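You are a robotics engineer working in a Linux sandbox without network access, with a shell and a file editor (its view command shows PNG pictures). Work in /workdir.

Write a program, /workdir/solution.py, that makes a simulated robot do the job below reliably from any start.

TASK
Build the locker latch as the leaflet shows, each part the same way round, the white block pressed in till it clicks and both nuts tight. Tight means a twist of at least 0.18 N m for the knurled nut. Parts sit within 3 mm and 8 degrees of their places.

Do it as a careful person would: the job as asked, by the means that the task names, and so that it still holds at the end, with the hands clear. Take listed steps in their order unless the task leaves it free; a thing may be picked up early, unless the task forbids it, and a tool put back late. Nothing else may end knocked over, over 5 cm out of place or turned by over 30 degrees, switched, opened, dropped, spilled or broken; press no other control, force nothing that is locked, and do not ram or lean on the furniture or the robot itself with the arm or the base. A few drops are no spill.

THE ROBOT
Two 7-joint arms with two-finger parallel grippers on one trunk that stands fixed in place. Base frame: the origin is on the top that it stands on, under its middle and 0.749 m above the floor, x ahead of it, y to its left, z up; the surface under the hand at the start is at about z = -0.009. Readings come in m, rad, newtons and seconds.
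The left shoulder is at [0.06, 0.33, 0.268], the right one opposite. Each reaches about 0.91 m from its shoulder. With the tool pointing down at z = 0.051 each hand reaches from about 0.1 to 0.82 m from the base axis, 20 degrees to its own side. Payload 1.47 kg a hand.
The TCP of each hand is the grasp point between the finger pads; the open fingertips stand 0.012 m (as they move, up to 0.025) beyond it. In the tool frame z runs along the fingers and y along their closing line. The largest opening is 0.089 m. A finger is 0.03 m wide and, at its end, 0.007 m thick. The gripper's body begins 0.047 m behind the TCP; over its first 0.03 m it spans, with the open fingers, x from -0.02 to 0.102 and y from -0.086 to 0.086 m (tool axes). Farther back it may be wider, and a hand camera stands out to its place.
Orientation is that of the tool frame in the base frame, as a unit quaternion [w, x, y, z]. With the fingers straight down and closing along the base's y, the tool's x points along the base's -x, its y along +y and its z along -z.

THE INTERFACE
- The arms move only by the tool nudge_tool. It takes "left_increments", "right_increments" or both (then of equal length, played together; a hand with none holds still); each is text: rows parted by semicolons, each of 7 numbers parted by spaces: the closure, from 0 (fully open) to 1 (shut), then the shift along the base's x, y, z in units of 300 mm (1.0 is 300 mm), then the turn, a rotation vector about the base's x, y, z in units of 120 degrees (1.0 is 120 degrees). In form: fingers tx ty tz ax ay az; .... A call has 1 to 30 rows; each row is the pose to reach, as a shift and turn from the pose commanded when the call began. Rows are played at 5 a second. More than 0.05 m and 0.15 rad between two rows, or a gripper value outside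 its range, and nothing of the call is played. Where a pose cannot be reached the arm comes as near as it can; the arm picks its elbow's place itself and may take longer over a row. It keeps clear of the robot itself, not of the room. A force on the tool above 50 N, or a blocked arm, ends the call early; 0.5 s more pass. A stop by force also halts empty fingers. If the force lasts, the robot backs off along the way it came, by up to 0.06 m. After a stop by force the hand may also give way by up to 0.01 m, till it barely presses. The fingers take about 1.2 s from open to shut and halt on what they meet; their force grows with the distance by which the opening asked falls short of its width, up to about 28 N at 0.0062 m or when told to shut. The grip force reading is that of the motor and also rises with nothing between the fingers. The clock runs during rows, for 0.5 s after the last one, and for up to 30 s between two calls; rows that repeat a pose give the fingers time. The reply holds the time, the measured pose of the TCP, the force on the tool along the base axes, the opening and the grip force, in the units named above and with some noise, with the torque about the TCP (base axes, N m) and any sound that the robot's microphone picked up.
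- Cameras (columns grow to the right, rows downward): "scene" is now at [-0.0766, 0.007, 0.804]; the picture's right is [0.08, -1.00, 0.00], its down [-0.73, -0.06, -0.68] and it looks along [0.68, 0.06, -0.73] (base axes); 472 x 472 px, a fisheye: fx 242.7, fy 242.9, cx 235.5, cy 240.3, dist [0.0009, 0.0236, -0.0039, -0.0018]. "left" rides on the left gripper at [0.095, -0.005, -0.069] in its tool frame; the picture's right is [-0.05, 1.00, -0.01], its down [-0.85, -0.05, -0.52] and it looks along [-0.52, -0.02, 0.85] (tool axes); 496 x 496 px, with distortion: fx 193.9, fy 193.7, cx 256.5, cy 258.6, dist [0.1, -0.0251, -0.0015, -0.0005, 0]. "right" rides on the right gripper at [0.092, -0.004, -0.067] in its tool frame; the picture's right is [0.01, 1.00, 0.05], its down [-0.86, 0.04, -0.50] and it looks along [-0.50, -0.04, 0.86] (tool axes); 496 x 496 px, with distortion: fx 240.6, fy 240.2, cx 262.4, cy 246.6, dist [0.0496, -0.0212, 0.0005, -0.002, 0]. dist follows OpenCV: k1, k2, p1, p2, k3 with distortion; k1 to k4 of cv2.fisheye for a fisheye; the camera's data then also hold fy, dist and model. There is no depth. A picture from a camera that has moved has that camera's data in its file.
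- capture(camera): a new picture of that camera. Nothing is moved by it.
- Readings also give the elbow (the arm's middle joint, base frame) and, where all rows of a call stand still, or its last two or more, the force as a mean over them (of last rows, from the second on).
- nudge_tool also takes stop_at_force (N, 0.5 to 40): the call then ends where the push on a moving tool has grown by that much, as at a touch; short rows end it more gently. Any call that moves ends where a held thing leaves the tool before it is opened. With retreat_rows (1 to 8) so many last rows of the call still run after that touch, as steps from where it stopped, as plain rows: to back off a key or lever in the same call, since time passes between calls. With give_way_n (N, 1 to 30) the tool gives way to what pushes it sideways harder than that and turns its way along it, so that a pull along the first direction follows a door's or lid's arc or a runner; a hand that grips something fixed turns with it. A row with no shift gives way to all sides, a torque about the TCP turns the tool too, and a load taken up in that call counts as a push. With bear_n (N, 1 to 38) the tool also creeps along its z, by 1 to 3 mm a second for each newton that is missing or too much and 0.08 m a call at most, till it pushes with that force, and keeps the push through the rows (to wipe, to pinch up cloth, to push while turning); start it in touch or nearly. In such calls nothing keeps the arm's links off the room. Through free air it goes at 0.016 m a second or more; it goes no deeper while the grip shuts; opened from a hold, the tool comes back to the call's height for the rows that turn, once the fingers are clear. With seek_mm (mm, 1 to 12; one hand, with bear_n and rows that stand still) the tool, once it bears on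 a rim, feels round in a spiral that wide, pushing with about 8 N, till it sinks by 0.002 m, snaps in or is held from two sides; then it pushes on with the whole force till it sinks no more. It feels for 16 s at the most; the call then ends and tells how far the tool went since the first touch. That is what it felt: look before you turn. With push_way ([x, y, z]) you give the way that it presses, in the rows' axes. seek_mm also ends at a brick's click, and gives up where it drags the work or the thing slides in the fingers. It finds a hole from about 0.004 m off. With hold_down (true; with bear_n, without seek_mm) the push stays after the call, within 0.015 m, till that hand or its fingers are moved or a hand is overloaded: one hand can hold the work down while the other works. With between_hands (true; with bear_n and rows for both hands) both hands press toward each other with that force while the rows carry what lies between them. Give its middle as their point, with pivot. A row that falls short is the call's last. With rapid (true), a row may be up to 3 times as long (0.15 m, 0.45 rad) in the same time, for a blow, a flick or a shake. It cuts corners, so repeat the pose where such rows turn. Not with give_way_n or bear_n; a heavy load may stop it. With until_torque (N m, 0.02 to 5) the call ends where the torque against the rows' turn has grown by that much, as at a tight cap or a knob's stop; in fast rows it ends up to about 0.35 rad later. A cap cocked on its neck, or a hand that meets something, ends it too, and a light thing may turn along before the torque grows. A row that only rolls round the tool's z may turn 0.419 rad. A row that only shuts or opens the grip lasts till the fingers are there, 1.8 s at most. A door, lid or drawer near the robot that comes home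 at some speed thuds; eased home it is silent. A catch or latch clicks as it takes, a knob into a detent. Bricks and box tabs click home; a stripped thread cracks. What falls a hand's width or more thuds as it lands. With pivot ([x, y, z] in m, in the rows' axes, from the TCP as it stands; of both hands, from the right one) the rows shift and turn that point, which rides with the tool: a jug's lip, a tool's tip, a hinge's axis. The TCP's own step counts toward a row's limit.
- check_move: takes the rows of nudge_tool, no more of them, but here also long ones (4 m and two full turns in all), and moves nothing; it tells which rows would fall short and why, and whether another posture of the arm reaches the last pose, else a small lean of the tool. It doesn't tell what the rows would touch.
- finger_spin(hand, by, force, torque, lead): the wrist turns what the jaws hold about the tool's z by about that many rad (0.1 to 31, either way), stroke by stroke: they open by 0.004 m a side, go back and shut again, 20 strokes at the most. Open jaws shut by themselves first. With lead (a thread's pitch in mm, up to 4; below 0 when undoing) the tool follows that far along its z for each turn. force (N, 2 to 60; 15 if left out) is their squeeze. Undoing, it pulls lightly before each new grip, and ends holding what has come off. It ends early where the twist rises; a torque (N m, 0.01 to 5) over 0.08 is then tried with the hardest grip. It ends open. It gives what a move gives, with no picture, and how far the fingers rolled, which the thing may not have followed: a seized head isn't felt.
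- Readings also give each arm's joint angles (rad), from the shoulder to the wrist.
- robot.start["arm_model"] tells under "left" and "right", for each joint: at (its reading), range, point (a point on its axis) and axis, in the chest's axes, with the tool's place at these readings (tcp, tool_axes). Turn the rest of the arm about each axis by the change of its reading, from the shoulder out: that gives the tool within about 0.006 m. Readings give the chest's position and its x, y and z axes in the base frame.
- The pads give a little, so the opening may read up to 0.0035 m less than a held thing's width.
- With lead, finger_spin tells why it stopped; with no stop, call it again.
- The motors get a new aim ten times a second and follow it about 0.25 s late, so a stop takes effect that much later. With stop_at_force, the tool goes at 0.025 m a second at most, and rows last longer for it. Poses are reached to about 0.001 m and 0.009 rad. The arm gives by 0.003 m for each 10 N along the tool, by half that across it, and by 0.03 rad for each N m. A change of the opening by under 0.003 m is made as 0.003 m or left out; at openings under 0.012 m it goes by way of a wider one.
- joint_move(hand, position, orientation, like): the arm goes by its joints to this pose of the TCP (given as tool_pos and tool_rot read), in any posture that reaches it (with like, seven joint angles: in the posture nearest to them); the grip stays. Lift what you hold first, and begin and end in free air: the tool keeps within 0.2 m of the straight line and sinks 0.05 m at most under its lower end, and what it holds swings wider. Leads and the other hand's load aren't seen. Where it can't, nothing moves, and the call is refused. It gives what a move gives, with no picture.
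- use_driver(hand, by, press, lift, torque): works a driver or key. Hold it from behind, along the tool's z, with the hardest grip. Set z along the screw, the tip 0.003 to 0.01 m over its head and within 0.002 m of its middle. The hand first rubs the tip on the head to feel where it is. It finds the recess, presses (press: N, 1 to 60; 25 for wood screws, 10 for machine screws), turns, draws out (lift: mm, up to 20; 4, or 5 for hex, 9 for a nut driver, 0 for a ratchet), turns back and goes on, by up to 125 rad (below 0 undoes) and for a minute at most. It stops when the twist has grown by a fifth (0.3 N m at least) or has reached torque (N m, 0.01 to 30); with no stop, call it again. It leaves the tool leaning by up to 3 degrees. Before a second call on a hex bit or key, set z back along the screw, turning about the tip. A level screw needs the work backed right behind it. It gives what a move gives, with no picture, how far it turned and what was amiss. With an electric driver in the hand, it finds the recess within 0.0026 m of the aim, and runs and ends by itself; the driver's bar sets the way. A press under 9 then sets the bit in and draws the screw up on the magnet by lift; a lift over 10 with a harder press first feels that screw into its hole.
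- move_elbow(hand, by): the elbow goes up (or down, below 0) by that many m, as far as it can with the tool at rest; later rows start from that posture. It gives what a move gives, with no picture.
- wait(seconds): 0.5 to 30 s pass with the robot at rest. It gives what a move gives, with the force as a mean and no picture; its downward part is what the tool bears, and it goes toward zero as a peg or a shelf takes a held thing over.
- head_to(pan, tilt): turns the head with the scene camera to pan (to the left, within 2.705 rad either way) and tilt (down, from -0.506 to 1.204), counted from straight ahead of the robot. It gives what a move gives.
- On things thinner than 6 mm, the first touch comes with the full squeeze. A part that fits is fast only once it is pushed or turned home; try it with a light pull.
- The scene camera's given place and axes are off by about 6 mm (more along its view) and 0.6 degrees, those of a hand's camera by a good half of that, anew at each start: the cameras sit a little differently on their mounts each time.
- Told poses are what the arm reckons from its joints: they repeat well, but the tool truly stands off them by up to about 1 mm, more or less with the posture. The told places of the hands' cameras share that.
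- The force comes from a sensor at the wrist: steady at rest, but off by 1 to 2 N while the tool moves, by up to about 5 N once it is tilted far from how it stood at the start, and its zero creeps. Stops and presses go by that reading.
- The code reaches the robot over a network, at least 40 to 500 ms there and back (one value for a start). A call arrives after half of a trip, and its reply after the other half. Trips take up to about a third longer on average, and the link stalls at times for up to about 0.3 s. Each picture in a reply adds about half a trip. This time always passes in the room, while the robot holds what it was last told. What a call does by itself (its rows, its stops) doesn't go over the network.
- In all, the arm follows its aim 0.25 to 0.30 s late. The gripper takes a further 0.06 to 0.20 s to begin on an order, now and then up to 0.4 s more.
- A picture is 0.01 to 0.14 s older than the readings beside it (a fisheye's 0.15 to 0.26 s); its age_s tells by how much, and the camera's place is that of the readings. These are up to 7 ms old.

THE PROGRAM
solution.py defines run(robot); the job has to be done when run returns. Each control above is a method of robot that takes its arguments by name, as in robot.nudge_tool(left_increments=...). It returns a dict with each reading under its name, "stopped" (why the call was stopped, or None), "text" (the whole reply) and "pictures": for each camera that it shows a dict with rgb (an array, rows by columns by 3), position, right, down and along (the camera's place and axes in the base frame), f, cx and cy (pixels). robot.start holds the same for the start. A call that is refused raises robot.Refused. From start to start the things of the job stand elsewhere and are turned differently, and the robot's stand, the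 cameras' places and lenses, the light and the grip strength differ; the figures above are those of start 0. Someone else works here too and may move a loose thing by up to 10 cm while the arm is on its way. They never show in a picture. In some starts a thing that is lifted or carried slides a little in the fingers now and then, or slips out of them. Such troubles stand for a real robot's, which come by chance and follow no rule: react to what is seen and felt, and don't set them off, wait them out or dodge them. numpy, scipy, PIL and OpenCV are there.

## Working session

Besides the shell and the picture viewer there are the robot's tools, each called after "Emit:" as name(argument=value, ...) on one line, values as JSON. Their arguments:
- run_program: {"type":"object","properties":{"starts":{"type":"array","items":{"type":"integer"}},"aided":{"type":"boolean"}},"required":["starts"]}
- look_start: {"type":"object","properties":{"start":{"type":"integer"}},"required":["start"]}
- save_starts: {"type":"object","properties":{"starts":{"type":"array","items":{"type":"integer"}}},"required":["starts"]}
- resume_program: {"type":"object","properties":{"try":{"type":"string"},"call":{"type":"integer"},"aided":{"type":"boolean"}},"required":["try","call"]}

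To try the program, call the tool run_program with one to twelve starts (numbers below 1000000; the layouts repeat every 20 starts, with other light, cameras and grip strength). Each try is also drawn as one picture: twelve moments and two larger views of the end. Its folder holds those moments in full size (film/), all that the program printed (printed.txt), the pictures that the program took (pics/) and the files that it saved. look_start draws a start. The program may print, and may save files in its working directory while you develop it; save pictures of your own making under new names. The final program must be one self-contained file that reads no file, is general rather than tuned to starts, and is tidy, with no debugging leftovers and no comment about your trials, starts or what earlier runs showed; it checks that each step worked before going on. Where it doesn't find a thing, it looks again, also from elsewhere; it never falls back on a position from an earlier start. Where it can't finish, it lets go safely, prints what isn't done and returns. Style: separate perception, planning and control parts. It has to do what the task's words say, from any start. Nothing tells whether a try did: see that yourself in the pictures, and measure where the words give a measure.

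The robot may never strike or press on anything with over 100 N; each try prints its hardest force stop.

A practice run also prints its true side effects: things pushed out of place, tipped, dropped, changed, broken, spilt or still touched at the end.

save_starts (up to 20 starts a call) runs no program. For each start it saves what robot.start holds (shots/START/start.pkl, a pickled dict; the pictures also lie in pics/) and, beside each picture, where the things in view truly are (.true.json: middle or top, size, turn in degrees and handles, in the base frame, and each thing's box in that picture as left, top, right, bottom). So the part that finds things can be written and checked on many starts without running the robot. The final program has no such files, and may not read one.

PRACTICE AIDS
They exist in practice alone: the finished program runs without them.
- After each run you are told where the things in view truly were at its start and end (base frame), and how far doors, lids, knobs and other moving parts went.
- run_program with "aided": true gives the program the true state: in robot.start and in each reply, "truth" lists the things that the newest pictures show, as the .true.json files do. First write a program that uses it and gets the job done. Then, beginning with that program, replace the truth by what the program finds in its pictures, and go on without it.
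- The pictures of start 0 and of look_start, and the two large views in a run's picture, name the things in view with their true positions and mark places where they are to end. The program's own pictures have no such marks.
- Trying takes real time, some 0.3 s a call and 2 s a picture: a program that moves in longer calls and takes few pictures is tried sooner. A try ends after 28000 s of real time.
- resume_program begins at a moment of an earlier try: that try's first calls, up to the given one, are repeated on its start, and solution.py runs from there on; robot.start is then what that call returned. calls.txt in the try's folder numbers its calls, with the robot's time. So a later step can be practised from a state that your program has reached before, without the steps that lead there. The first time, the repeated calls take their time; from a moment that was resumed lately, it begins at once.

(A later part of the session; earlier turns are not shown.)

```bash
cd /workdir; cat src/g_arm.py; sed -n 1,150p src/h_grips.py
```

```text
# =============================================================================
# Planning: arm kinematics and routes
# =============================================================================

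ROW_SHIFT = 0.045
ROW_TURN = 0.132
MOST_ROWS = 30
CLEARANCE = 0.011


class Linkage:
    """The kinematics of one arm."""

    def __init__(self, model, chest):
        self.at, self.limits = np.array(model["at"]), np.array(model["range"])
        self.points, self.axes = chest(model["point"]), unit(model["axis"]) @ chest.rot.T
        u, _, vt = np.linalg.svd(np.array(model["tool_axes"]).T)
        self.tool = chest @ Pose(u @ vt, model["tcp"])
        self.shoulder, self.sense = self.points[0], np.sign(self.axes[0][2])

    def place(self, joints):
        """The tool's pose, and a point and the axis of each joint."""
        rot, pos = np.eye(3), np.zeros(3)
        points, axes = np.empty((7, 3)), np.empty((7, 3))
        for i in range(7):
            points[i], axes[i] = rot @ self.points[i] + pos, rot @ self.axes[i]
            rot = rot @ turn(self.axes[i] * (joints[i] - self.at[i]))
            pos = points[i] - rot @ self.points[i]
        return Pose(rot, pos) @ self.tool, points, axes

    def limbs(self, joints):
        """Points along the arm from the shoulder to the flange."""
        _, points, axes = self.place(joints)
        bend = points[4] + axes[4] * (axes[4] @ (points[3] - points[4]))
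        line = [points[0], points[3], bend, points[4], points[6]]
        return np.vstack([np.linspace(a, b, int(norm(b - a) / 0.05) + 2)
                          for a, b in zip(line, line[1:])])

    def solve(self, joints, goal, freedom=np.ones(7), steps=40):
        """The joints that reach a pose with the least change, or None."""
        joints = np.array(joints, float)
        for _ in range(steps):
            tool, points, axes = self.place(joints)
            error = tool.step_to(goal)
            if norm(error) < 5e-4:
                return joints
            slopes = np.vstack([np.cross(axes, tool.pos - points).T, axes.T]) * freedom
            change = slopes.T @ np.linalg.solve(slopes @ slopes.T + 1e-4 * np.eye(6), error)
            joints += change * min(1, 0.35 / max(np.abs(change).max(), 1e-9))
        return None

    def slack(self, joints):
        """How far the nearest joint is from its end."""
        return float(np.minimum(joints - self.limits[:, 0], self.limits[:, 1] - joints).min())

    def strain(self, joints):
        """A cost for postures near a joint's end or with the wrist or the elbow straight."""
        return (4 * max(0.4 - self.slack(joints), 0) + 4 * max(0.35 - abs(joints[5]), 0)
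                + 2 * max(0.9 - joints[3], 0) + 0.5 * abs(joints[2]) + (joints[5] < 0))

    def postures(self, goal):
        """Yields postures that reach a pose: the plain one, then with the elbow or wrist turned."""
        side = bearing(goal([0, 0, -0.25]) - self.shoulder)
        roll = self.sense * wrap(side - heading_of(goal))
        for swing, flip in ((0, 0), (0.7, 0), (-0.7, 0), (0, 1), (0.5, 1), (-0.5, 1)):
            seed = [self.sense * side - swing, 0, swing, 2.2, flip * np.pi,
                    0.94 - 1.88 * flip, roll + flip * np.pi]
            joints = self.solve(seed, goal, np.array([1, 1, 0, 1, 1, 1, 1]))
            if joints is not None:
                joints[::2] = wrap(joints[::2])
                if self.slack(joints) > 0.08:
                    yield joints

    def follow(self, joints, poses):
        """The postures in which the arm would pass these poses, or None if it can't."""
        passed = []
        for pose in poses:
            reached = self.solve(joints, pose, steps=8)
            if (reached is None or np.abs(reached - joints).max() > 0.7
                    or self.slack(reached) < min(0.04, self.slack(joints))):
                return None
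            joints = reached
            passed.append(joints)
        return passed

    def effort(self, joints, poses):
        """The worst strain on the way along these poses; infinite if it can't be gone."""
        passed = self.follow(joints, poses)
        return np.inf if passed is None else max(map(self.strain, [joints, *passed]))

    def best_posture(self, goal, then=()):
        """The least effort for reaching a pose and going on from it, and the posture for that."""
        best = np.inf, None
        for joints in self.postures(goal):
            best = cheapest([best, (self.effort(joints, then), joints)])[0]
            if best[0] < 0.4:
                break
        return best


def track(start, goal, laps=0, round_about=None, step=ROW_SHIFT):
    """Row poses from one tool pose to another, straight or in an arc round a point."""
    swing = wrap(heading_of(goal) - heading_of(start)) + 2 * np.pi * laps
    lean = turn_vector(start.rot.T @ turn_z(-swing) @ goal.rot)
    centre, arc = np.zeros(3), 0.0
    if round_about is not None:
        centre = round_about
        arc = wrap(bearing(goal.pos - centre) - bearing(start.pos - centre))
    first, last = start.pos - centre, turn_z(-arc) @ (goal.pos - centre)
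    length = norm(last - first) + abs(arc) * max(norm(first[:2]), norm(last[:2]))
    count = int(max(length / step, (abs(swing) + norm(lean)) / ROW_TURN)) + 1
    return [Pose(turn_z(swing * f) @ start.rot @ turn(lean * f),
                 centre + turn_z(arc * f) @ (first + (last - first) * f))
            for f in np.arange(1, count + 1) / count]


def at_least(pose, height):
    return pose.raised(max(height - pose.pos[2], 0))


@dataclass
class Space:
    """The room in which one arm moves, with its fingers so far open and perhaps a load.

    On longer ways the hand and its load stay above the floor. `other_arm` is among the obstacles.
    """
    linkage: Linkage
    obstacles: list
    opening: float
    load: Body = None
    floor: float = 0.0
    other_arm: list = ()

    def bodies(self, tool):
        carried = [Body(self.load.shape, tool @ self.load.pose)] if self.load else []
        return [gripper(tool, self.opening), *carried]

    def room(self, tool, limit=0.015):
        """The least gap between the hand with its load and anything else."""
        return min(body.gap(other, limit) for body in self.bodies(tool) for other in self.obstacles)

    def dip(self, tool):
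        """How far the hand or its load reaches under the floor."""
        return self.floor - min(body.corners[:, 2].min() for body in self.bodies(tool))

    def limbs_clear(self, joints):
        points = self.linkage.limbs(joints)
        points = points[np.linalg.norm(points - self.linkage.shoulder, axis=1) > 0.2]
        return all(body.distances(points, 0.06).min() > 0.05 for body in self.obstacles)

    def approach(self, tool, then=()):
        """The effort and the posture for reaching a pose and going on from it, if the arm has room."""
        if any(gripper(tool.raised(rise), 0.04).gap(body, MM) < 0 for body in self.other_arm for rise in (0, 0.04)):
            return np.inf, None
        effort, posture = self.linkage.best_posture(tool, then)
        return (effort, posture) if posture is not None and self.limbs_clear(posture) else (np.inf, None)

    def carry(self, start, joints, goal):
        """The effort and a rough way from one low pose to another.

        A change of posture costs much, and most from a wrist that is bent backward.
        """
        effort = self.approach(goal.raised(0.04), [goal])[0]
        if effort < np.inf:
            for laps, about in self.manners(start, goal):
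                way = [start, *track(start.raised(0.06), goal.raised(0.06), laps, about)[1::2], goal.raised(0.06), goal]
                passed = self.linkage.follow(joints, way)
                if passed and self.limbs_clear(passed[-1]):
                    return max(map(self.linkage.strain, passed[len(passed) // 3:])), way
        return effort + 4 + 6 * (joints[5] < 0), [start]

    def manners(self, start, goal):
        """Turning the short or the long way, going straight or round the shoulder."""
        swing = wrap(heading_of(goal) - heading_of(start))
        return itertools.product((0, -np.sign(swing)), (None, self.linkage.shoulder))

    def lifted_clear(self, tool):
        """The pose raised till it has room, or None."""
        for rise in max(self.dip(tool) - 0.02, 0) + np.array([0, 0.01, 0.025, 0.05, 0.1]):
            if self.room(tool.raised(rise)) > CLEARANCE + 2 * MM:
                return tool.raised(rise)
        return None

    def passable(self, poses):
        """Whether a way has the usual clearance; near an end that has less, less will do."""
        ends = [(end.pos, self.room(end)) for end in (poses[0], poses[-1])]
        halves = [a.stepped(a.step_to(b) / 2) for a, b in zip(poses, poses[1:])]
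        return all(self.room(pose) > min(CLEARANCE, *(room - 2 * MM + 0.1 * norm(pose.pos - end) for end, room in ends))
                   for pose in poses[1:-1] + halves)

    def routes(self, start, joints, goal):
        """Yields clear ways to a pose, low ones first, each with the posture at its end."""
        ends = start, goal
        room = min(map(self.room, ends))
        low = max(end.pos[2] + self.dip(end) for end in ends)
        heights = [low, *(max(low, start.pos[2], goal.pos[2]) + np.array([0, 0.02, 0.05, 0.1, 0.16, 0.24]))]
        if max(map(self.dip, ends)) < 0.025 and room > CLEARANCE:
            heights.insert(0, -np.inf)
        for laps, about in self.manners(start, goal):
            for height in heights:
                first, last = (at_least(end, height) for end in ends)
                rise = track(start, first) + [first] if height > start.pos[2] else []
                fall = [last] + track(last, goal, step=0.02) if height > goal.pos[2] else []
                level = track(first, last, laps, about)
                if self.passable([first] + level) and all(self.room(p) > min(room, 0) - MM for p in rise + fall):
                    passed = self.linkage.follow(joints, rise + level + fall)
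                    if passed and all(self.limbs_clear(posture) for posture in passed[::-3]):
                        yield rise + level + fall, passed[-1]
                    break

    def swing_clear(self, joints, posture):
        """Whether the arm can go straight by its joints from one posture to another."""
        return all(self.room(self.linkage.place(between)[0], 0.04) > 0.03 and self.limbs_clear(between)
                   for between in np.linspace(joints, posture, 25))

    def way_to(self, hub, tool, joints):
        """A route from a pose to a point that hardly turns the wrist, or None."""
        shoulder = self.linkage.shoulder
        swings = wrap(bearing(hub - shoulder) - bearing(tool.pos - shoulder)), 0.0
        return next((route for swing in swings
                     for route in self.routes(tool, joints, Pose(turn_z(swing) @ tool.rot, hub))), None)

    def detour(self, start, joints, goal, posture, height):
        """A way to a roomy spot, the posture to change to there, and the way on to the goal; or None."""
        hubs = [self.linkage.shoulder * [1, 1, 0] + reach * flat(side * DEG) + UP * height
                for reach in (0.33, 0.43) for side in range(-60, 61, 20)]
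        for hub in sorted(hubs, key=lambda hub: norm(hub - start.pos) + norm(hub - goal.pos)):
            if all(self.room(Pose(tool_axes(k * np.pi / 3), hub), 0.05) > 0.04 for k in range(6)):
                there, back = self.way_to(hub, start, joints), self.way_to(hub, goal, posture)
                if there and back and self.swing_clear(there[1], back[1]):
                    return there[0], back[1], back[0][::-1] + [goal]
        return None


# =============================================================================
# Planning: where to look from
# =============================================================================

EYE = np.array([0.093, 0.0, -0.068])
GAZE = np.array([-0.51, 0.0, 0.86])


def eye_pose(place, distance, heading, tilt, lean, aside=0.0):
    """The tool pose whose camera sees a place from this far off, leaning toward its heading."""
    rot = tool_axes(heading, tilt)
    way = unit(UP + flat(heading) * np.tan(lean) + rot[:, 1] * np.tan(aside))
    return Pose(rot, place + way * distance - rot @ EYE)


def hidden_share(tool, place, furniture):
    """How much of the ground round a place is out of the picture or behind something."""
    points, eye = place + 0.02 * BALL * [1, 1, 0], tool(EYE)
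    hidden = [body.hides(eye + 0.04 * unit(place - eye), points) for body in (gripper(tool, WIDEST), *furniture)]
    return np.any([unit(points - eye) @ tool.rot @ GAZE < np.cos(43 * DEG), *hidden], axis=0).mean()


def viewpoint(space, furniture, place, distance, angles, seen, wish, insistence, tilts):
    """The cost and the tool pose of the easiest clear view of a place that is unlike those seen.

    It has one of the angles and tilts, and a heading near to the wish.
    """
    options = []
    for swing, (rank, tilt), angle in itertools.product(np.arange(-180, 180, 20) * DEG, enumerate(tilts), angles):
        tool = eye_pose(place, distance, wish + swing, tilt * DEG, *np.multiply(angle, DEG))
        sameness = sum(max(0.55 - angle_between(tool(EYE) - place, view.pose.pos - place), 0) for view in seen)
        options.append((insistence * abs(swing) + 0.25 * rank + 5 * sameness + 0.5 * (angle[0] < 0), tool))
    best = np.inf, None
    for cost, wanted in cheapest(options):
        tool = space.lifted_clear(wanted) if cost < best[0] else None
        if tool and (hidden := hidden_share(tool, place, furniture)) < 0.5:
            cost += 15 * (tool.pos[2] - wanted.pos[2]) + 4 * hidden
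            if cost < best[0]:
                best = cheapest([best, (cost + space.approach(tool)[0], tool)])[0]
    return best


# =============================================================================
# Planning: grips
# =============================================================================

HOVER = 0.03
RELEASE_PLAY = 0.005
FINGER_ROOM = 1.3 * MM
STRADDLE = 0.0165  # an opening that clears a bush and still meets a lever
# How far short of lying flat, and how high over the ground, a part may be let go where the fingers are in the way.
RELEASES = ((0, 0), (0.15, 0), (0.35, 0), (0.15, 3 * MM), (0.15, 6 * MM))


@dataclass(eq=False)
class Transfer:
    """Taking a part at one pose and putting it at another.

    `hold` is the tool in the part's frame, `way` roughly the tool's poses between the two.
    The fingers come with this `opening` and close to this `width`.
    """
    cost: float
    hand: str = None
    opening: float = None
    width: float = None
    hold: Pose = None
    pick: Pose = None
    place: Pose = None
    way: list = None


def way_out(tool):
    """The direction in which open fingers leave a part: between upward and back along them."""
    across = tool.rot[:, 1]
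    return unit(unit(UP - across * across[2]) - tool.rot[:, 2])


def backed_off(tool, by=HOVER):
    return tool.shifted(way_out(tool) * by)


def holds_along(kind, pinch, rot, ups, lifts):
    """The holds on a pinch with these tool axes, firmest first, each with its cost.

    With each of the `ups` pointing up and the part lifted so far, the hand stays above the ground.
    """
    spots = grid(1, 1, 0.125).reshape(-1, 3)[:, [0, 2, 1]] * [pinch.half[0], 0, pinch.half[1]]
    spots = spots @ pinch.frame.rot.T @ rot
    first, last = spots[:, 2].min(), spots[:, 2].max()
    depths = np.arange(min(last + MM, first + 0.026), first + min(last - first, 4 * MM) / 1.5, -1.2 * MM)
    aside, depth = (values.reshape(-1, 1) for values in np.meshgrid(np.arange(-9, 10) * 1.5 * MM, depths))
    share = ((np.abs(spots[:, 0] - aside) < 13 * MM) & (spots[:, 2] < depth - 0.5 * MM)).mean(axis=1)
    tools = pinch.frame.pos + np.c_[aside, 0 * aside, depth - finger_reach(pinch.width)] @ rot.T
    usable = share > pinch.least
    hand = gripper(Pose(rot), pinch.width + RELEASE_PLAY).corners
    for up, lift in zip(ups, lifts):
        usable &= tools @ up + (hand @ up).min() + lift > (kind.shape.corners @ up).min() + FINGER_ROOM
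    costs = 2.5 * (1 - np.sqrt(share)) + 20 * np.abs(aside[:, 0])
    order = [i for i in np.argsort(costs) if usable[i]]
    if kind.turns == ROUND and abs(ups[0][2]) > 0.9:  # turning the hand makes room as well as shifting it would
        order = [i for k, i in enumerate(order) if depth[i] not in depth[order[:k]]]
    return [(costs[i], Pose(rot, tools[i])) for i in order]


def hold_families(kind, pose, up, slant, lift):
    """Yields the ways to set the fingers on a part so that it can be put down with `up` upward.

    Each is a least cost, the pinch's width, its holds, and the twins of the pose that it is for.
    As the part is put down, the hand is tilted by no more than the slant.
    """
    alike = {}
    for twin in kind.twins(pose):
        alike.setdefault(tuple(np.rint(twin.rot[2] * 8)), []).append(twin)
    for twins, pinch, sign, angle in itertools.product(alike.values(), kind.pinches, (1, -1), range(0, 360, 5)):
        rot = pinch.frame.rot @ turn([0, angle * DEG, 0]) @ np.diag([sign, sign, 1])
        ups = np.array([twins[0].rot[2], up])
        tilts, rolls = np.arccos(np.clip(-ups @ rot[:, 2], -1, 1)), np.abs(ups @ rot[:, 1])
        if tilts.max() < 68 * DEG and rolls.max() < 0.75 and tilts[1] < slant:
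            holds = holds_along(kind, pinch, rot, ups, (0, lift))
            base = pinch.cost + 0.5 * tilts @ tilts + 2 * rolls.sum() + (2 if slant < 1 and tilts[1] > DEG else 0)
            if holds:
                yield base + holds[0][0], pinch.width, [(base + cost, hold) for cost, hold in holds], twins


class Planner:
    """Chooses the hand, the grip and the place for moving a part.

    It avoids what the earlier transfers of the part have tried in vain.
    The open fingers have this much play round the part.
    """

    def __init__(self, scene, part, spaces, tools, busy, earlier, play):
        self.scene, self.kind, self.pose = scene, part.kind, part.pose
        self.spaces, self.tools, self.busy, self.play = spaces, tools, busy, play
        self.failed = [old for old in earlier if norm(old.pick.pos - part.pose.pos) < 0.03]
        self.was_moved = any(norm(old.place.pos - part.pose.pos) < 0.03 for old in earlier)
        self.obstacles = [body for body in scene.obstacles() if body.pose is not part.pose]

    def to_seat(self, seat):
        slant = DEG if self.kind.fastening == "thread" else 16 * DEG
        places = self.kind.twins(self.scene.seat_pose(self.kind, seat).raised(self.kind.drop))
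        return self.transfer(places, UP, slant)

    def press(self, seat):
        """The hand, the opening and the last tool pose for pressing the part home with the fingertips."""
        opening = STRADDLE if self.kind.fastening == "press" else 0.0
        tcp = self.scene.seat_pose(self.kind, seat).pos + UP * (self.kind.shape.size[2] + finger_reach(opening))
        options = []
```

```bash
cd /workdir; ls runs/030_start480 runs/030_start480/film | head -40; tail -3 runs/030_start480/calls.txt | cut -c1-300; grep finger_spin runs/030_start480/calls.txt | cut -c1-300; cat dev/t_end.py; md5sum solution.py
```

```text
runs/030_start480:
calls.txt
film
film.png
log.txt
marks.pkl
pics
printed.txt
shots.pkl
solution.py

runs/030_start480/film:
00_0s.png
01_39s.png
02_89s.png
03_215s.png
04_335s.png
05_524s.png
06_722s.png
07_891s.png
08_1105s.png
09_1511s.png
10_1860s.png
11_2292s.png
1079 2285.9 s capture
1080 2287.6 s check_move
1081 2292.0 s nudge_tool
1031 1998.4 s finger_spin
1032 2067.1 s finger_spin
1069 2187.7 s finger_spin
1070 2250.1 s finger_spin
1071 2275.3 s finger_spin
"""t_end.py RUN: last true places against the seats"""
exec(open('/workdir/dev/env.py').read())
for d in sorted(glob.glob('/workdir/runs/%03d_*'%int(sys.argv[1]))):
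    r=Run(d); sc,_,_=r.scene(r.M[-1]); T=[t for p in r.S[::-1] for t in p['st'].get('truth') or []]
    c=next(t for t in T if t['name']=='latch case'); C=level_pose(np.r_[c['centre'][:2],c['centre'][2]-c['size'][2]/2],c['yaw']*DEG); out=[]
    for k in sc.kinds:
        for s in k.seats:
            want=C(s+k.shape.middle); t=next((t for t in T if t['name']==k.name and (len(k.seats)==1 or norm(want-t['centre'])<.02)),None)
            if not t: out.append(k.name+' MISSING'); continue
            e=(t['centre']-want)@C.rot*1000; dy=0 if k.turns>2 else wrap((t['yaw']-c['yaw'])*DEG*k.turns)/k.turns/DEG; tilt=t['tilt'] if k.name!='spacer' else min(t['tilt'],180-t['tilt'])
            if norm(e)>1.6 or abs(dy)>3 or tilt>2: out.append('%s %s y%.0f t%d'%(k.name.split()[-1],e.round(1),dy,tilt))
    print(d[14:],'; '.join(out),flush=True); del r
2a0f5a3ce62944b1fac9060666436c5a  solution.py
```

Emit:
run_program(starts=[600,601,602,603,604,605,606,607,608,609])

```text
start 600: the program ran to its end; ended at 1535 s after 879 calls; force stops 0; side effects: none; picture: runs/031_start600/film.png
truly, at the start (base frame, m): brass bush middle [0.204, 0.284, 0.0], turned 74.0 degrees; brass bush middle [0.285, 0.428, 0.011], turned -47.0 degrees; latch claw middle [0.1, 0.043, -0.003], turned 131.0 degrees; latch pawl middle [0.403, 0.462, 0.008], turned 176.0 degrees; solenoid middle [0.475, 0.337, 0.012], turned 82.0 degrees; door sensor middle [0.497, 0.277, 0.01], turned -97.0 degrees; door ejector middle [0.212, 0.345, -0.002], turned 89.0 degrees; relay circuit middle [0.525, 0.452, 0.011], turned -5.0 degrees; latch cover middle [0.346, -0.104, 0.02], turned 79.0 degrees; terminal block middle [0.047, 0.08, -0.003], turned 94.0 degrees; knurled nut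 middle [0.114, -0.09, -0.002], turned 55.0 degrees; knurled nut middle [0.235, -0.143, 0.009], turned 81.0 degrees; leaflet middle [0.602, 0.055, 0.123], turned -103.0 degrees; latch kit board middle [0.34, 0.117, 0.0], turned -103.0 degrees; latch case middle [0.307, 0.125, 0.022], turned -103.0 degrees; red t-shirt middle [0.512, 0.599, 0.027], its own corners (two of the hem, then the upper outer ends) [[0.448, 0.621, -0.004], [0.506, 0.6, -0.004], [0.525, 0.503, -0.002], [0.471, 0.673, -0.005]], the middle of its top edge [0.606, 0.552, -0.004], 19% lying open
truly, at the end (base frame, m): brass bush middle [0.308, 0.127, 0.015], turned 77.0 degrees; brass bush middle [0.29, 0.165, 0.015], turned -105.0 degrees; latch claw middle [0.292, 0.17, 0.015], turned -104.0 degrees; latch pawl middle [0.302, 0.12, 0.015], turned -103.0 degrees; solenoid middle [0.297, 0.073, 0.016], turned -103.0 degrees; door sensor middle [0.338, 0.158, 0.014], turned -104.0 degrees; door ejector middle [0.264, 0.114, 0.014], turned -103.0 degrees; relay circuit middle [0.342, 0.101, 0.015], turned -103.0 degrees; spacer middle [0.248, 0.065, 0.017], turned 70.0 degrees; latch cover middle [0.308, 0.126, 0.038], turned 77.0 degrees; terminal block middle [0.331, 0.055, 0.015], turned 77.0 degrees; knurled nut middle [0.249, 0.065, 0.039], turned -143.0 degrees; red t-shirt middle [0.512, 0.599, 0.027], its own corners (two of the hem, then the upper outer ends) [[0.448, 0.621, -0.004], [0.506, 0.6, -0.004], [0.525, 0.503, -0.002], [0.471, 0.673, -0.005]], the middle of its top edge [0.606, 0.552, -0.004], 19% lying open
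The latch is built.

start 601: the program ran to its end; ended at 1669 s after 960 calls; force stops 0; side effects: none; picture: runs/031_start601/film.png
truly, at the start (base frame, m): brass bush middle [0.293, 0.378, 0.012], turned 119.0 degrees; latch claw middle [0.323, 0.446, 0.008], turned 110.0 degrees; latch pawl middle [0.496, 0.267, 0.008], turned -13.0 degrees; solenoid middle [0.529, 0.407, 0.012], turned 50.0 degrees; door sensor middle [0.472, 0.197, 0.01], turned 47.0 degrees; door ejector middle [0.233, 0.336, -0.003], turned 163.0 degrees; relay circuit middle [0.332, 0.313, 0.012], turned 12.0 degrees; spacer middle [0.399, 0.007, 0.013], turned 170.0 degrees; latch cover middle [0.387, -0.13, 0.02], turned 69.0 degrees; terminal block middle [0.311, 0.248, 0.009], turned -177.0 degrees; knurled nut middle [0.131, -0.059, -0.002], turned 70.0 degrees; leaflet middle [0.617, 0.023, 0.124], turned -95.0 degrees; latch kit board middle [0.362, 0.104, 0.001], turned -98.0 degrees; latch case middle [0.33, 0.108, 0.022], turned -98.0 degrees; red t-shirt middle [0.485, 0.6, 0.028], its own corners (two of the hem, then the upper outer ends) [[0.419, 0.616, -0.004], [0.479, 0.601, -0.003], [0.508, 0.508, 0.001], [0.437, 0.669, -0.004]], the middle of its top edge [0.584, 0.563, -0.003], 18% lying open; returns basket middle [0.493, 0.591, 0.022], turned -98.0 degrees
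truly, at the end (base frame, m): brass bush middle [0.308, 0.146, 0.015], turned 66.0 degrees; latch claw middle [0.309, 0.151, 0.015], turned -99.0 degrees; latch pawl middle [0.324, 0.103, 0.015], turned -98.0 degrees; solenoid middle [0.324, 0.056, 0.016], turned -98.0 degrees; door sensor middle [0.356, 0.143, 0.014], turned -98.0 degrees; door ejector middle [0.287, 0.093, 0.014], turned -98.0 degrees; relay circuit middle [0.365, 0.089, 0.015], turned -98.0 degrees; spacer middle [0.382, 0.173, 0.017], turned -170.0 degrees; latch cover middle [0.329, 0.108, 0.038], turned 82.0 degrees; terminal block middle [0.359, 0.042, 0.015], turned -98.0 degrees; knurled nut middle [0.277, 0.043, 0.039], turned 44.0 degrees; knurled nut middle [0.382, 0.174, 0.039], turned 14.0 degrees; red t-shirt middle [0.485, 0.6, 0.028], its own corners (two of the hem, then the upper outer ends) [[0.419, 0.616, -0.004], [0.479, 0.601, -0.003], [0.508, 0.508, 0.001], [0.437, 0.669, -0.004]], the middle of its top edge [0.584, 0.563, -0.003], 18% lying open; returns basket middle [0.493, 0.591, 0.022], turned -98.0 degrees
Trying the latch claw again: it slipped out of the fingers.
The latch is built.

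start 602: the program ran to its end; ended at 1587 s after 870 calls; force stops 0; side effects: none; picture: runs/031_start602/film.png
truly, at the start (base frame, m): brass bush middle [0.286, 0.23, 0.012], turned -42.0 degrees; brass bush middle [0.226, 0.233, 0.001], turned 121.0 degrees; latch claw middle [0.515, 0.262, 0.009], turned -91.0 degrees; latch pawl middle [0.504, 0.357, 0.009], turned -125.0 degrees; solenoid middle [0.427, -0.103, 0.013], turned -170.0 degrees; door sensor middle [0.32, 0.329, 0.011], turned 6.0 degrees; door ejector middle [0.187, 0.157, -0.001], turned -1.0 degrees; relay circuit middle [0.336, 0.151, 0.012], turned 158.0 degrees; spacer middle [0.496, -0.156, 0.014], turned -117.0 degrees; latch cover middle [0.393, -0.236, 0.021], turned 76.0 degrees; knurled nut middle [0.291, -0.264, 0.01], turned -158.0 degrees; leaflet middle [0.638, 0.002, 0.124], turned -97.0 degrees; latch kit board middle [0.372, 0.003, 0.001], turned -97.0 degrees; latch case middle [0.339, 0.007, 0.023], turned -97.0 degrees
truly, at the end (base frame, m): brass bush middle [0.316, 0.045, 0.016], turned 158.0 degrees; latch claw middle [0.317, 0.049, 0.016], turned -98.0 degrees; latch pawl middle [0.333, 0.001, 0.016], turned -97.0 degrees; solenoid middle [0.334, -0.045, 0.017], turned -96.0 degrees; door sensor middle [0.365, 0.043, 0.015], turned -97.0 degrees; door ejector middle [0.295, -0.009, 0.015], turned -96.0 degrees; relay circuit middle [0.375, -0.012, 0.016], turned -97.0 degrees; spacer middle [0.391, 0.074, 0.018], turned -123.0 degrees; spacer middle [0.287, -0.059, 0.018], turned -77.0 degrees; latch cover middle [0.339, 0.008, 0.04], turned 84.0 degrees; terminal block middle [0.369, -0.06, 0.016], turned 84.0 degrees; knurled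 nut middle [0.286, -0.06, 0.04], turned 64.0 degrees; knurled nut middle [0.391, 0.075, 0.04], turned 35.0 degrees; red t-shirt middle [0.487, 0.502, 0.029], its own corners (two of the hem, then the upper outer ends) [[0.421, 0.516, -0.003], [0.481, 0.503, -0.002], [0.511, 0.409, 0.002], [0.438, 0.57, -0.003]], the middle of its top edge [0.586, 0.466, -0.002], 18% lying open
The latch is built.

start 603: the program ran to its end; ended at 1568 s after 898 calls; force stops 1, the hardest at 50 N; side effects: none; picture: runs/031_start603/film.png
truly, at the start (base frame, m): brass bush middle [0.212, 0.249, 0.0], turned 55.0 degrees; brass bush middle [0.289, 0.123, 0.011], turned -39.0 degrees; latch claw middle [0.366, 0.137, 0.008], turned -115.0 degrees; latch pawl middle [0.373, 0.312, 0.008], turned 48.0 degrees; solenoid middle [0.497, 0.272, 0.012], turned 28.0 degrees; door sensor middle [0.521, 0.171, 0.01], turned -131.0 degrees; door ejector middle [0.293, 0.309, 0.01], turned -16.0 degrees; relay circuit middle [0.503, 0.334, 0.011], turned 127.0 degrees; spacer middle [0.319, -0.382, 0.002], turned 119.0 degrees; latch cover middle [0.382, -0.218, 0.021], turned -8.0 degrees; terminal block middle [0.124, -0.107, -0.003], turned 40.0 degrees; knurled nut middle [0.202, -0.344, 0.01], turned 89.0 degrees; knurled nut middle [0.289, -0.304, 0.01], turned 71.0 degrees; leaflet middle [0.639, 0.002, 0.123], turned -99.0 degrees; latch kit board middle [0.37, 0.003, 0.0], turned -97.0 degrees; latch case middle [0.337, 0.008, 0.022], turned -97.0 degrees
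truly, at the end (base frame, m): brass bush middle [0.314, 0.045, 0.015], turned 50.0 degrees; latch claw middle [0.315, 0.05, 0.015], turned -98.0 degrees; latch pawl middle [0.332, 0.001, 0.015], turned -97.0 degrees; solenoid middle [0.332, -0.046, 0.016], turned -98.0 degrees; door sensor middle [0.363, 0.043, 0.014], turned -98.0 degrees; door ejector middle [0.293, -0.009, 0.014], turned -97.0 degrees; relay circuit middle [0.373, -0.014, 0.015], turned -98.0 degrees; spacer middle [0.283, -0.06, 0.017], turned 171.0 degrees; spacer middle [0.39, 0.074, 0.017], turned 164.0 degrees; latch cover middle [0.336, 0.008, 0.039], turned 82.0 degrees; terminal block middle [0.367, -0.061, 0.015], turned 83.0 degrees; knurled nut middle [0.283, -0.06, 0.039], turned 33.0 degrees; knurled nut middle [0.39, 0.074, 0.039], turned -3.0 degrees; red t-shirt middle [0.492, 0.5, 0.027], its own corners (two of the hem, then the upper outer ends) [[0.426, 0.515, -0.004], [0.486, 0.501, -0.004], [0.514, 0.406, -0.002], [0.444, 0.569, -0.004]], the middle of its top edge [0.591, 0.463, -0.004], 19% lying open
Trying the solenoid again: it slipped out of the fingers.
The latch is built.

start 604: the program ran to its end; ended at 1442 s after 806 calls; force stops 0; side effects: none; picture: runs/031_start604/film.png
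truly, at the start (base frame, m): brass bush middle [0.263, 0.122, 0.012], turned 89.0 degrees; latch claw middle [0.42, 0.093, 0.009], turned -120.0 degrees; latch pawl middle [0.414, 0.318, 0.009], turned 90.0 degrees; solenoid middle [0.455, -0.112, 0.013], turned 136.0 degrees; door sensor middle [0.441, 0.172, 0.011], turned -103.0 degrees; door ejector middle [0.153, 0.162, 0.0], turned 5.0 degrees; relay circuit middle [0.399, 0.233, 0.012], turned -158.0 degrees; spacer middle [0.495, -0.006, 0.014], turned -110.0 degrees; spacer middle [0.295, -0.37, 0.014], turned -160.0 degrees; latch cover middle [0.443, -0.243, 0.022], turned 86.0 degrees; terminal block middle [0.338, -0.203, 0.01], turned -76.0 degrees; knurled nut middle [0.212, -0.245, -0.001], turned -155.0 degrees; knurled nut middle [0.336, -0.326, 0.011], turned 83.0 degrees; leaflet middle [0.629, -0.008, 0.124], turned -86.0 degrees; latch kit board middle [0.363, -0.021, 0.001], turned -84.0 degrees; latch case middle [0.33, -0.025, 0.023], turned -84.0 degrees
truly, at the end (base frame, m): brass bush middle [0.299, 0.007, 0.016], turned -148.0 degrees; latch claw middle [0.299, 0.012, 0.016], turned -86.0 degrees; latch pawl middle [0.326, -0.032, 0.017], turned -84.0 degrees; solenoid middle [0.337, -0.077, 0.017], turned -84.0 degrees; door sensor middle [0.348, 0.016, 0.015], turned -84.0 degrees; door ejector middle [0.291, -0.05, 0.015], turned -84.0 degrees; relay circuit middle [0.369, -0.036, 0.016], turned -84.0 degrees; spacer middle [0.367, 0.052, 0.018], turned -117.0 degrees; spacer middle [0.293, -0.102, 0.018], turned -123.0 degrees; latch cover middle [0.329, -0.024, 0.04], turned 96.0 degrees; terminal block middle [0.375, -0.084, 0.016], turned -84.0 degrees; knurled nut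 middle [0.366, 0.052, 0.04], turned 138.0 degrees; knurled nut middle [0.293, -0.102, 0.04], turned -152.0 degrees; red t-shirt middle [0.365, 0.49, 0.028], its own corners (two of the hem, then the upper outer ends) [[0.298, 0.489, -0.003], [0.359, 0.489, -0.003], [0.409, 0.404, -0.003], [0.302, 0.546, -0.003]], the middle of its top edge [0.47, 0.478, -0.003], 19% lying open; returns basket middle [0.375, 0.483, 0.024], turned -84.0 degrees
The latch is built.

start 605: the program ran to its end; ended at 2049 s after 1021 calls; force stops 0; side effects: none; picture: runs/031_start605/film.png
truly, at the start (base frame, m): brass bush middle [0.306, 0.486, 0.016], turned -78.0 degrees; brass bush middle [0.291, 0.435, 0.016], turned -11.0 degrees; latch claw middle [0.46, 0.269, 0.013], turned 119.0 degrees; latch pawl middle [0.399, 0.337, 0.013], turned 116.0 degrees; solenoid middle [0.362, 0.265, 0.016], turned 53.0 degrees; door sensor middle [0.369, 0.461, 0.015], turned 18.0 degrees; door ejector middle [0.191, 0.366, 0.003], turned -75.0 degrees; relay circuit middle [0.496, 0.39, 0.016], turned -126.0 degrees; latch cover middle [0.353, -0.112, 0.025], turned 82.0 degrees; knurled nut middle [0.113, -0.199, 0.007], turned -13.0 degrees; leaflet middle [0.596, 0.04, 0.128], turned -105.0 degrees; latch kit board middle [0.341, 0.107, 0.005], turned -103.0 degrees; latch case middle [0.308, 0.115, 0.026], turned -103.0 degrees; red t-shirt middle [0.512, 0.589, 0.033], its own corners (two of the hem, then the upper outer ends) [[0.448, 0.611, 0.001], [0.506, 0.591, 0.002], [0.525, 0.494, 0.004], [0.471, 0.663, 0.001]], the middle of its top edge [0.606, 0.543, 0.002], 19% lying open; returns basket middle [0.519, 0.579, 0.03], turned -103.0 degrees
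truly, at the end (base frame, m): latch claw middle [0.292, 0.159, 0.019], turned -103.0 degrees; solenoid middle [0.299, 0.063, 0.02], turned -103.0 degrees; relay circuit middle [0.342, 0.091, 0.02], turned -103.0 degrees; latch cover middle [0.309, 0.114, 0.043], turned 77.0 degrees; knurled nut middle [0.25, 0.055, 0.043], turned -50.0 degrees; red t-shirt middle [0.512, 0.589, 0.033], its own corners (two of the hem, then the upper outer ends) [[0.448, 0.611, 0.001], [0.506, 0.591, 0.002], [0.525, 0.494, 0.004], [0.471, 0.663, 0.001]], the middle of its top edge [0.606, 0.543, 0.002], 19% lying open; returns basket middle [0.519, 0.579, 0.03], turned -103.0 degrees
The latch is built.

start 606: the program ran to its end; ended at 1628 s after 1016 calls; force stops 0; side effects: none; picture: runs/031_start606/film.png
truly, at the start (base frame, m): brass bush middle [0.237, 0.325, 0.008], turned -117.0 degrees; brass bush middle [0.246, 0.286, 0.008], turned -33.0 degrees; latch claw middle [0.461, -0.051, 0.016], turned -135.0 degrees; latch pawl middle [0.519, 0.261, 0.016], turned 22.0 degrees; solenoid middle [0.351, 0.403, 0.02], turned 26.0 degrees; door sensor middle [0.554, 0.337, 0.018], turned 26.0 degrees; door ejector middle [0.321, 0.296, 0.018], turned -105.0 degrees; relay circuit middle [0.462, 0.384, 0.019], turned -56.0 degrees; latch cover middle [0.357, -0.146, 0.028], turned 68.0 degrees; terminal block middle [0.446, 0.234, 0.016], turned -146.0 degrees; knurled nut middle [0.234, -0.291, 0.006], turned 110.0 degrees; knurled nut middle [0.276, -0.116, 0.017], turned -29.0 degrees; latch case middle [0.337, 0.076, 0.029], turned -105.0 degrees; latch kit board middle [0.369, 0.067, 0.008], turned -105.0 degrees; leaflet middle [0.633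, 0.015, 0.132], turned -105.0 degrees; red t-shirt middle [0.553, 0.545, 0.036], its own corners (two of the hem, then the upper outer ends) [[0.489, 0.568, 0.005], [0.547, 0.546, 0.005], [0.564, 0.449, 0.009], [0.514, 0.619, 0.004]], the middle of its top edge [0.646, 0.496, 0.005], 18% lying open
truly, at the end (base frame, m): brass bush middle [0.321, 0.115, 0.023], turned -135.0 degrees; latch claw middle [0.323, 0.119, 0.022], turned -105.0 degrees; latch pawl middle [0.332, 0.069, 0.022], turned -103.0 degrees; solenoid middle [0.326, 0.025, 0.023], turned -106.0 degrees; door sensor middle [0.368, 0.106, 0.021], turned -105.0 degrees; door ejector middle [0.294, 0.066, 0.021], turned -105.0 degrees; relay circuit middle [0.37, 0.051, 0.023], turned -105.0 degrees; spacer middle [0.278, 0.018, 0.025], turned -113.0 degrees; spacer middle [0.398, 0.132, 0.025], turned -98.0 degrees; latch cover middle [0.338, 0.074, 0.046], turned 75.0 degrees; terminal block middle [0.358, 0.006, 0.023], turned -105.0 degrees; knurled nut middle [0.278, 0.018, 0.046], turned -51.0 degrees; knurled nut middle [0.397, 0.133, 0.046], turned -176.0 degrees
Trying the relay circuit again: it doesn't go in.
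Trying the solenoid again: it slipped out of the fingers.
Trying the brass bush again: it isn't where it was.
The latch is built.

start 607: the program ran to its end; ended at 1583 s after 926 calls; force stops 0; side effects: none; picture: runs/031_start607/film.png
truly, at the start (base frame, m): latch claw middle [0.412, 0.204, 0.011], turned -4.0 degrees; latch pawl middle [0.305, 0.292, 0.011], turned -99.0 degrees; solenoid middle [0.446, 0.12, 0.015], turned -168.0 degrees; door sensor middle [0.342, 0.349, 0.013], turned -40.0 degrees; door ejector middle [0.127, 0.214, 0.001], turned -122.0 degrees; relay circuit middle [0.417, 0.319, 0.014], turned 125.0 degrees; spacer middle [0.49, -0.183, 0.016], turned -14.0 degrees; spacer middle [0.232, -0.4, 0.0], turned -176.0 degrees; latch cover middle [0.404, -0.21, 0.023], turned 89.0 degrees; terminal block middle [0.335, 0.145, 0.011], turned -68.0 degrees; knurled nut middle [0.238, -0.197, 0.012], turned 108.0 degrees; knurled nut middle [0.299, -0.326, 0.012], turned 65.0 degrees; leaflet middle [0.604, 0.073, 0.126], turned -86.0 degrees; latch kit board middle [0.344, -0.006, 0.003], turned -87.0 degrees; latch case middle [0.311, -0.008, 0.025], turned -87.0 degrees; red t-shirt middle [0.371, 0.505, 0.03], its own corners (two of the hem, then the upper outer ends) [[0.304, 0.507, -0.001], [0.365, 0.504, -0.001], [0.411, 0.417, 0.003], [0.311, 0.563, -0.001]], the middle of its top edge [0.475, 0.487, -0.001], 18% lying open
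truly, at the end (base frame, m): brass bush middle [0.283, 0.025, 0.018], turned -8.0 degrees; latch claw middle [0.283, 0.031, 0.018], turned -88.0 degrees; latch pawl middle [0.307, -0.015, 0.018], turned -86.0 degrees; solenoid middle [0.316, -0.06, 0.019], turned -87.0 degrees; door sensor middle [0.331, 0.032, 0.017], turned -87.0 degrees; door ejector middle [0.272, -0.031, 0.017], turned -87.0 degrees; relay circuit middle [0.35, -0.021, 0.018], turned -87.0 degrees; spacer middle [0.352, 0.067, 0.02], turned 20.0 degrees; spacer middle [0.272, -0.082, 0.02], turned 10.0 degrees; latch cover middle [0.312, -0.007, 0.041], turned 93.0 degrees; terminal block middle [0.353, -0.068, 0.018], turned -87.0 degrees; knurled nut middle [0.351, 0.067, 0.042], turned -135.0 degrees; knurled nut middle [0.271, -0.082, 0.042], turned 180.0 degrees; red t-shirt middle [0.371, 0.505, 0.03], its own corners (two of the hem, then the upper outer ends) [[0.304, 0.507, -0.001], [0.365, 0.504, -0.001], [0.411, 0.417, 0.003], [0.311, 0.563, -0.001]], the middle of its top edge [0.475, 0.487, -0.001], 18% lying open; returns basket middle [0.381, 0.497, 0.025], turned -87.0 degrees
Trying the brass bush again: the left arm has no clear way there.
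Trying the latch claw again: it isn't where it was.
The latch is built.

start 608: the program ran to its end; ended at 1402 s after 780 calls; force stops 0; side effects: none; picture: runs/031_start608/film.png
truly, at the start (base frame, m): latch claw middle [0.414, 0.083, 0.014], turned 151.0 degrees; latch pawl middle [0.204, -0.061, 0.014], turned 50.0 degrees; solenoid middle [0.355, 0.23, 0.018], turned 47.0 degrees; door sensor middle [0.354, 0.176, 0.016], turned 142.0 degrees; door ejector middle [0.166, 0.179, 0.016], turned -169.0 degrees; relay circuit middle [0.251, 0.131, 0.017], turned -97.0 degrees; spacer middle [0.349, -0.401, 0.019], turned 57.0 degrees; latch cover middle [0.453, -0.314, 0.026], turned 108.0 degrees; terminal block middle [0.286, -0.399, 0.014], turned -147.0 degrees; knurled nut middle [0.47, -0.473, 0.015], turned 65.0 degrees; knurled nut middle [0.386, -0.436, 0.015], turned -175.0 degrees; leaflet middle [0.617, -0.08, 0.129], turned -79.0 degrees; latch kit board middle [0.359, -0.128, 0.006], turned -77.0 degrees; latch case middle [0.326, -0.135, 0.028], turned -77.0 degrees
truly, at the end (base frame, m): brass bush middle [0.292, -0.107, 0.021], turned -106.0 degrees; brass bush middle [0.326, -0.133, 0.021], turned 168.0 degrees; latch claw middle [0.291, -0.102, 0.021], turned -79.0 degrees; latch pawl middle [0.323, -0.143, 0.021], turned -76.0 degrees; solenoid middle [0.34, -0.186, 0.022], turned -78.0 degrees; door sensor middle [0.339, -0.092, 0.02], turned -78.0 degrees; door ejector middle [0.291, -0.164, 0.02], turned -77.0 degrees; relay circuit middle [0.368, -0.141, 0.021], turned -77.0 degrees; spacer middle [0.3, -0.216, 0.023], turned 62.0 degrees; spacer middle [0.354, -0.055, 0.023], turned -31.0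 degrees; latch cover middle [0.326, -0.135, 0.045], turned 102.0 degrees; terminal block middle [0.378, -0.189, 0.021], turned -78.0 degrees; red t-shirt middle [0.302, 0.381, 0.034], its own corners (two of the hem, then the upper outer ends) [[0.235, 0.372, 0.002], [0.296, 0.379, 0.003], [0.356, 0.301, 0.006], [0.233, 0.429, 0.002]], the middle of its top edge [0.407, 0.38, 0.002], 18% lying open; returns basket middle [0.313, 0.375, 0.031], turned -77.0 degrees
The latch is built.

start 609: the program ran to its end; ended at 1733 s after 894 calls; force stops 1, the hardest at 50 N; side effects: none; picture: runs/031_start609/film.png
truly, at the start (base frame, m): latch claw middle [0.419, 0.205, 0.014], turned -3.0 degrees; latch pawl middle [0.429, 0.301, 0.014], turned 122.0 degrees; solenoid middle [0.37, 0.265, 0.017], turned 16.0 degrees; door sensor middle [0.269, 0.369, 0.015], turned -160.0 degrees; door ejector middle [0.145, 0.204, 0.004], turned 30.0 degrees; relay circuit middle [0.383, 0.379, 0.017], turned -144.0 degrees; spacer middle [0.162, -0.073, 0.008], turned 117.0 degrees; spacer middle [0.36, -0.285, 0.019], turned 47.0 degrees; latch cover middle [0.375, -0.179, 0.026], turned 73.0 degrees; knurled nut middle [0.273, -0.236, 0.015], turned 151.0 degrees; red t-shirt middle [0.38, 0.543, 0.033], its own corners (two of the hem, then the upper outer ends) [[0.313, 0.55, 0.002], [0.373, 0.543, 0.002], [0.414, 0.453, 0.004], [0.323, 0.606, 0.002]], the middle of its top edge [0.482, 0.519, 0.002], 19% lying open; returns basket middle [0.389, 0.535, 0.028], turned -90.0 degrees; leaflet middle [0.588, 0.064, 0.129], turned -91.0 degrees; latch case middle [0.289, 0.035, 0.027], turned -90.0 degrees; latch kit board middle [0.322, 0.035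, 0.006], turned -90.0 degrees
truly, at the end (base frame, m): latch claw middle [0.264, 0.073, 0.02], turned -91.0 degrees; latch pawl middle [0.285, 0.028, 0.02], turned -90.0 degrees; solenoid middle [0.291, -0.017, 0.021], turned -90.0 degrees; door sensor middle [0.31, 0.073, 0.019], turned -91.0 degrees; door ejector middle [0.249, 0.015, 0.019], turned -90.0 degrees; relay circuit middle [0.327, 0.02, 0.021], turned -90.0 degrees; spacer middle [0.333, 0.105, 0.022], turned 131.0 degrees; spacer middle [0.246, -0.035, 0.022], turned 48.0 degrees; latch cover middle [0.289, 0.034, 0.043], turned 90.0 degrees; terminal block middle [0.326, -0.026, 0.021], turned -90.0 degrees; knurled nut middle [0.247, -0.035, 0.044], turned 9.0 degrees; knurled nut middle [0.333, 0.106, 0.044], turned -114.0 degrees; red t-shirt middle [0.38, 0.543, 0.033], its own corners (two of the hem, then the upper outer ends) [[0.313, 0.55, 0.002], [0.373, 0.543, 0.002], [0.414, 0.453, 0.004], [0.323, 0.606, 0.002]], the middle of its top edge [0.482, 0.519, 0.002], 19% lying open; returns basket middle [0.389, 0.535, 0.028], turned -90.0 degrees
The latch is built.
```

View /workdir/runs/031_start605/film.png

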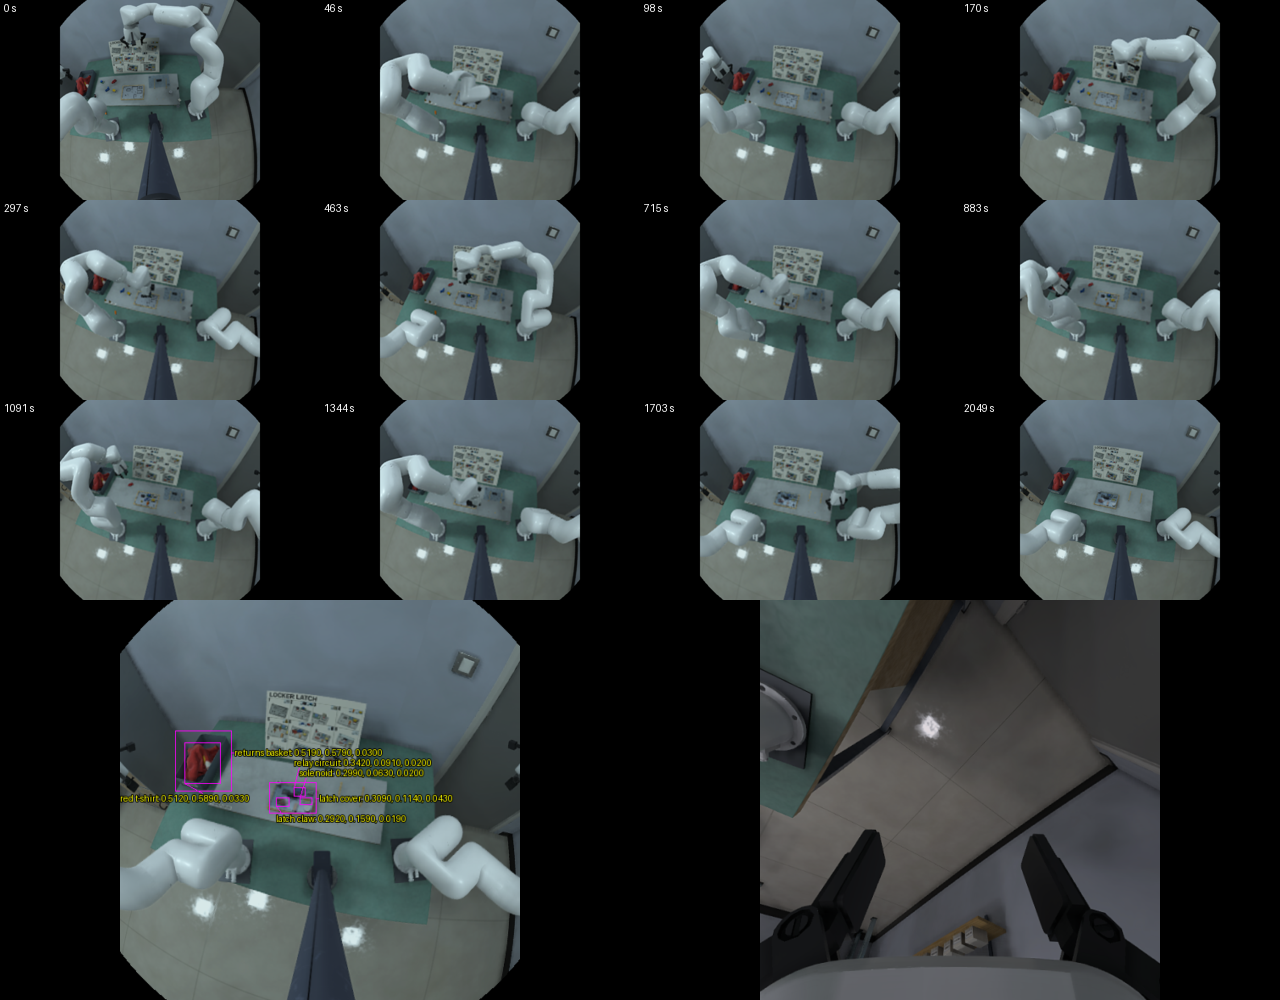

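```bash
cd /workdir; ls runs/031_start605/ ; ls runs/031_start605/pics | tail -8; ls runs/031_start605/pics | wc -l; cat dev/mont.py
```

```text
calls.txt
film
film.png
pics
printed.txt
solution.py
985_right.json
985_right.png
991_right.json
991_right.png
994_right.json
994_right.png
997_right.json
997_right.png
404
import sys,pickle,cv2,numpy as np
def mont(ims,out,cols=3,scale=1.0,rot=True):
    ims=[cv2.resize(np.ascontiguousarray(i[::-1,::-1] if rot else i),None,fx=scale,fy=scale,interpolation=cv2.INTER_CUBIC if scale>1 else cv2.INTER_AREA) for i in ims]
    H=max(i.shape[0] for i in ims);W=max(i.shape[1] for i in ims)
    rows=(len(ims)+cols-1)//cols
    o=np.zeros((rows*H,cols*W,3),np.uint8)
    for k,i in enumerate(ims): o[k//cols*H:k//cols*H+i.shape[0],k%cols*W:k%cols*W+i.shape[1]]=i
    cv2.imwrite(out,o[:,:,::-1])
if __name__=='__main__':
    S=pickle.load(open(sys.argv[1]+'/shots.pkl','rb'))
    idx=eval(sys.argv[2])
    mont([S[i]['rgb'] for i in idx],'/workdir/v/m.png',int(sys.argv[3]),float(sys.argv[4]))
```

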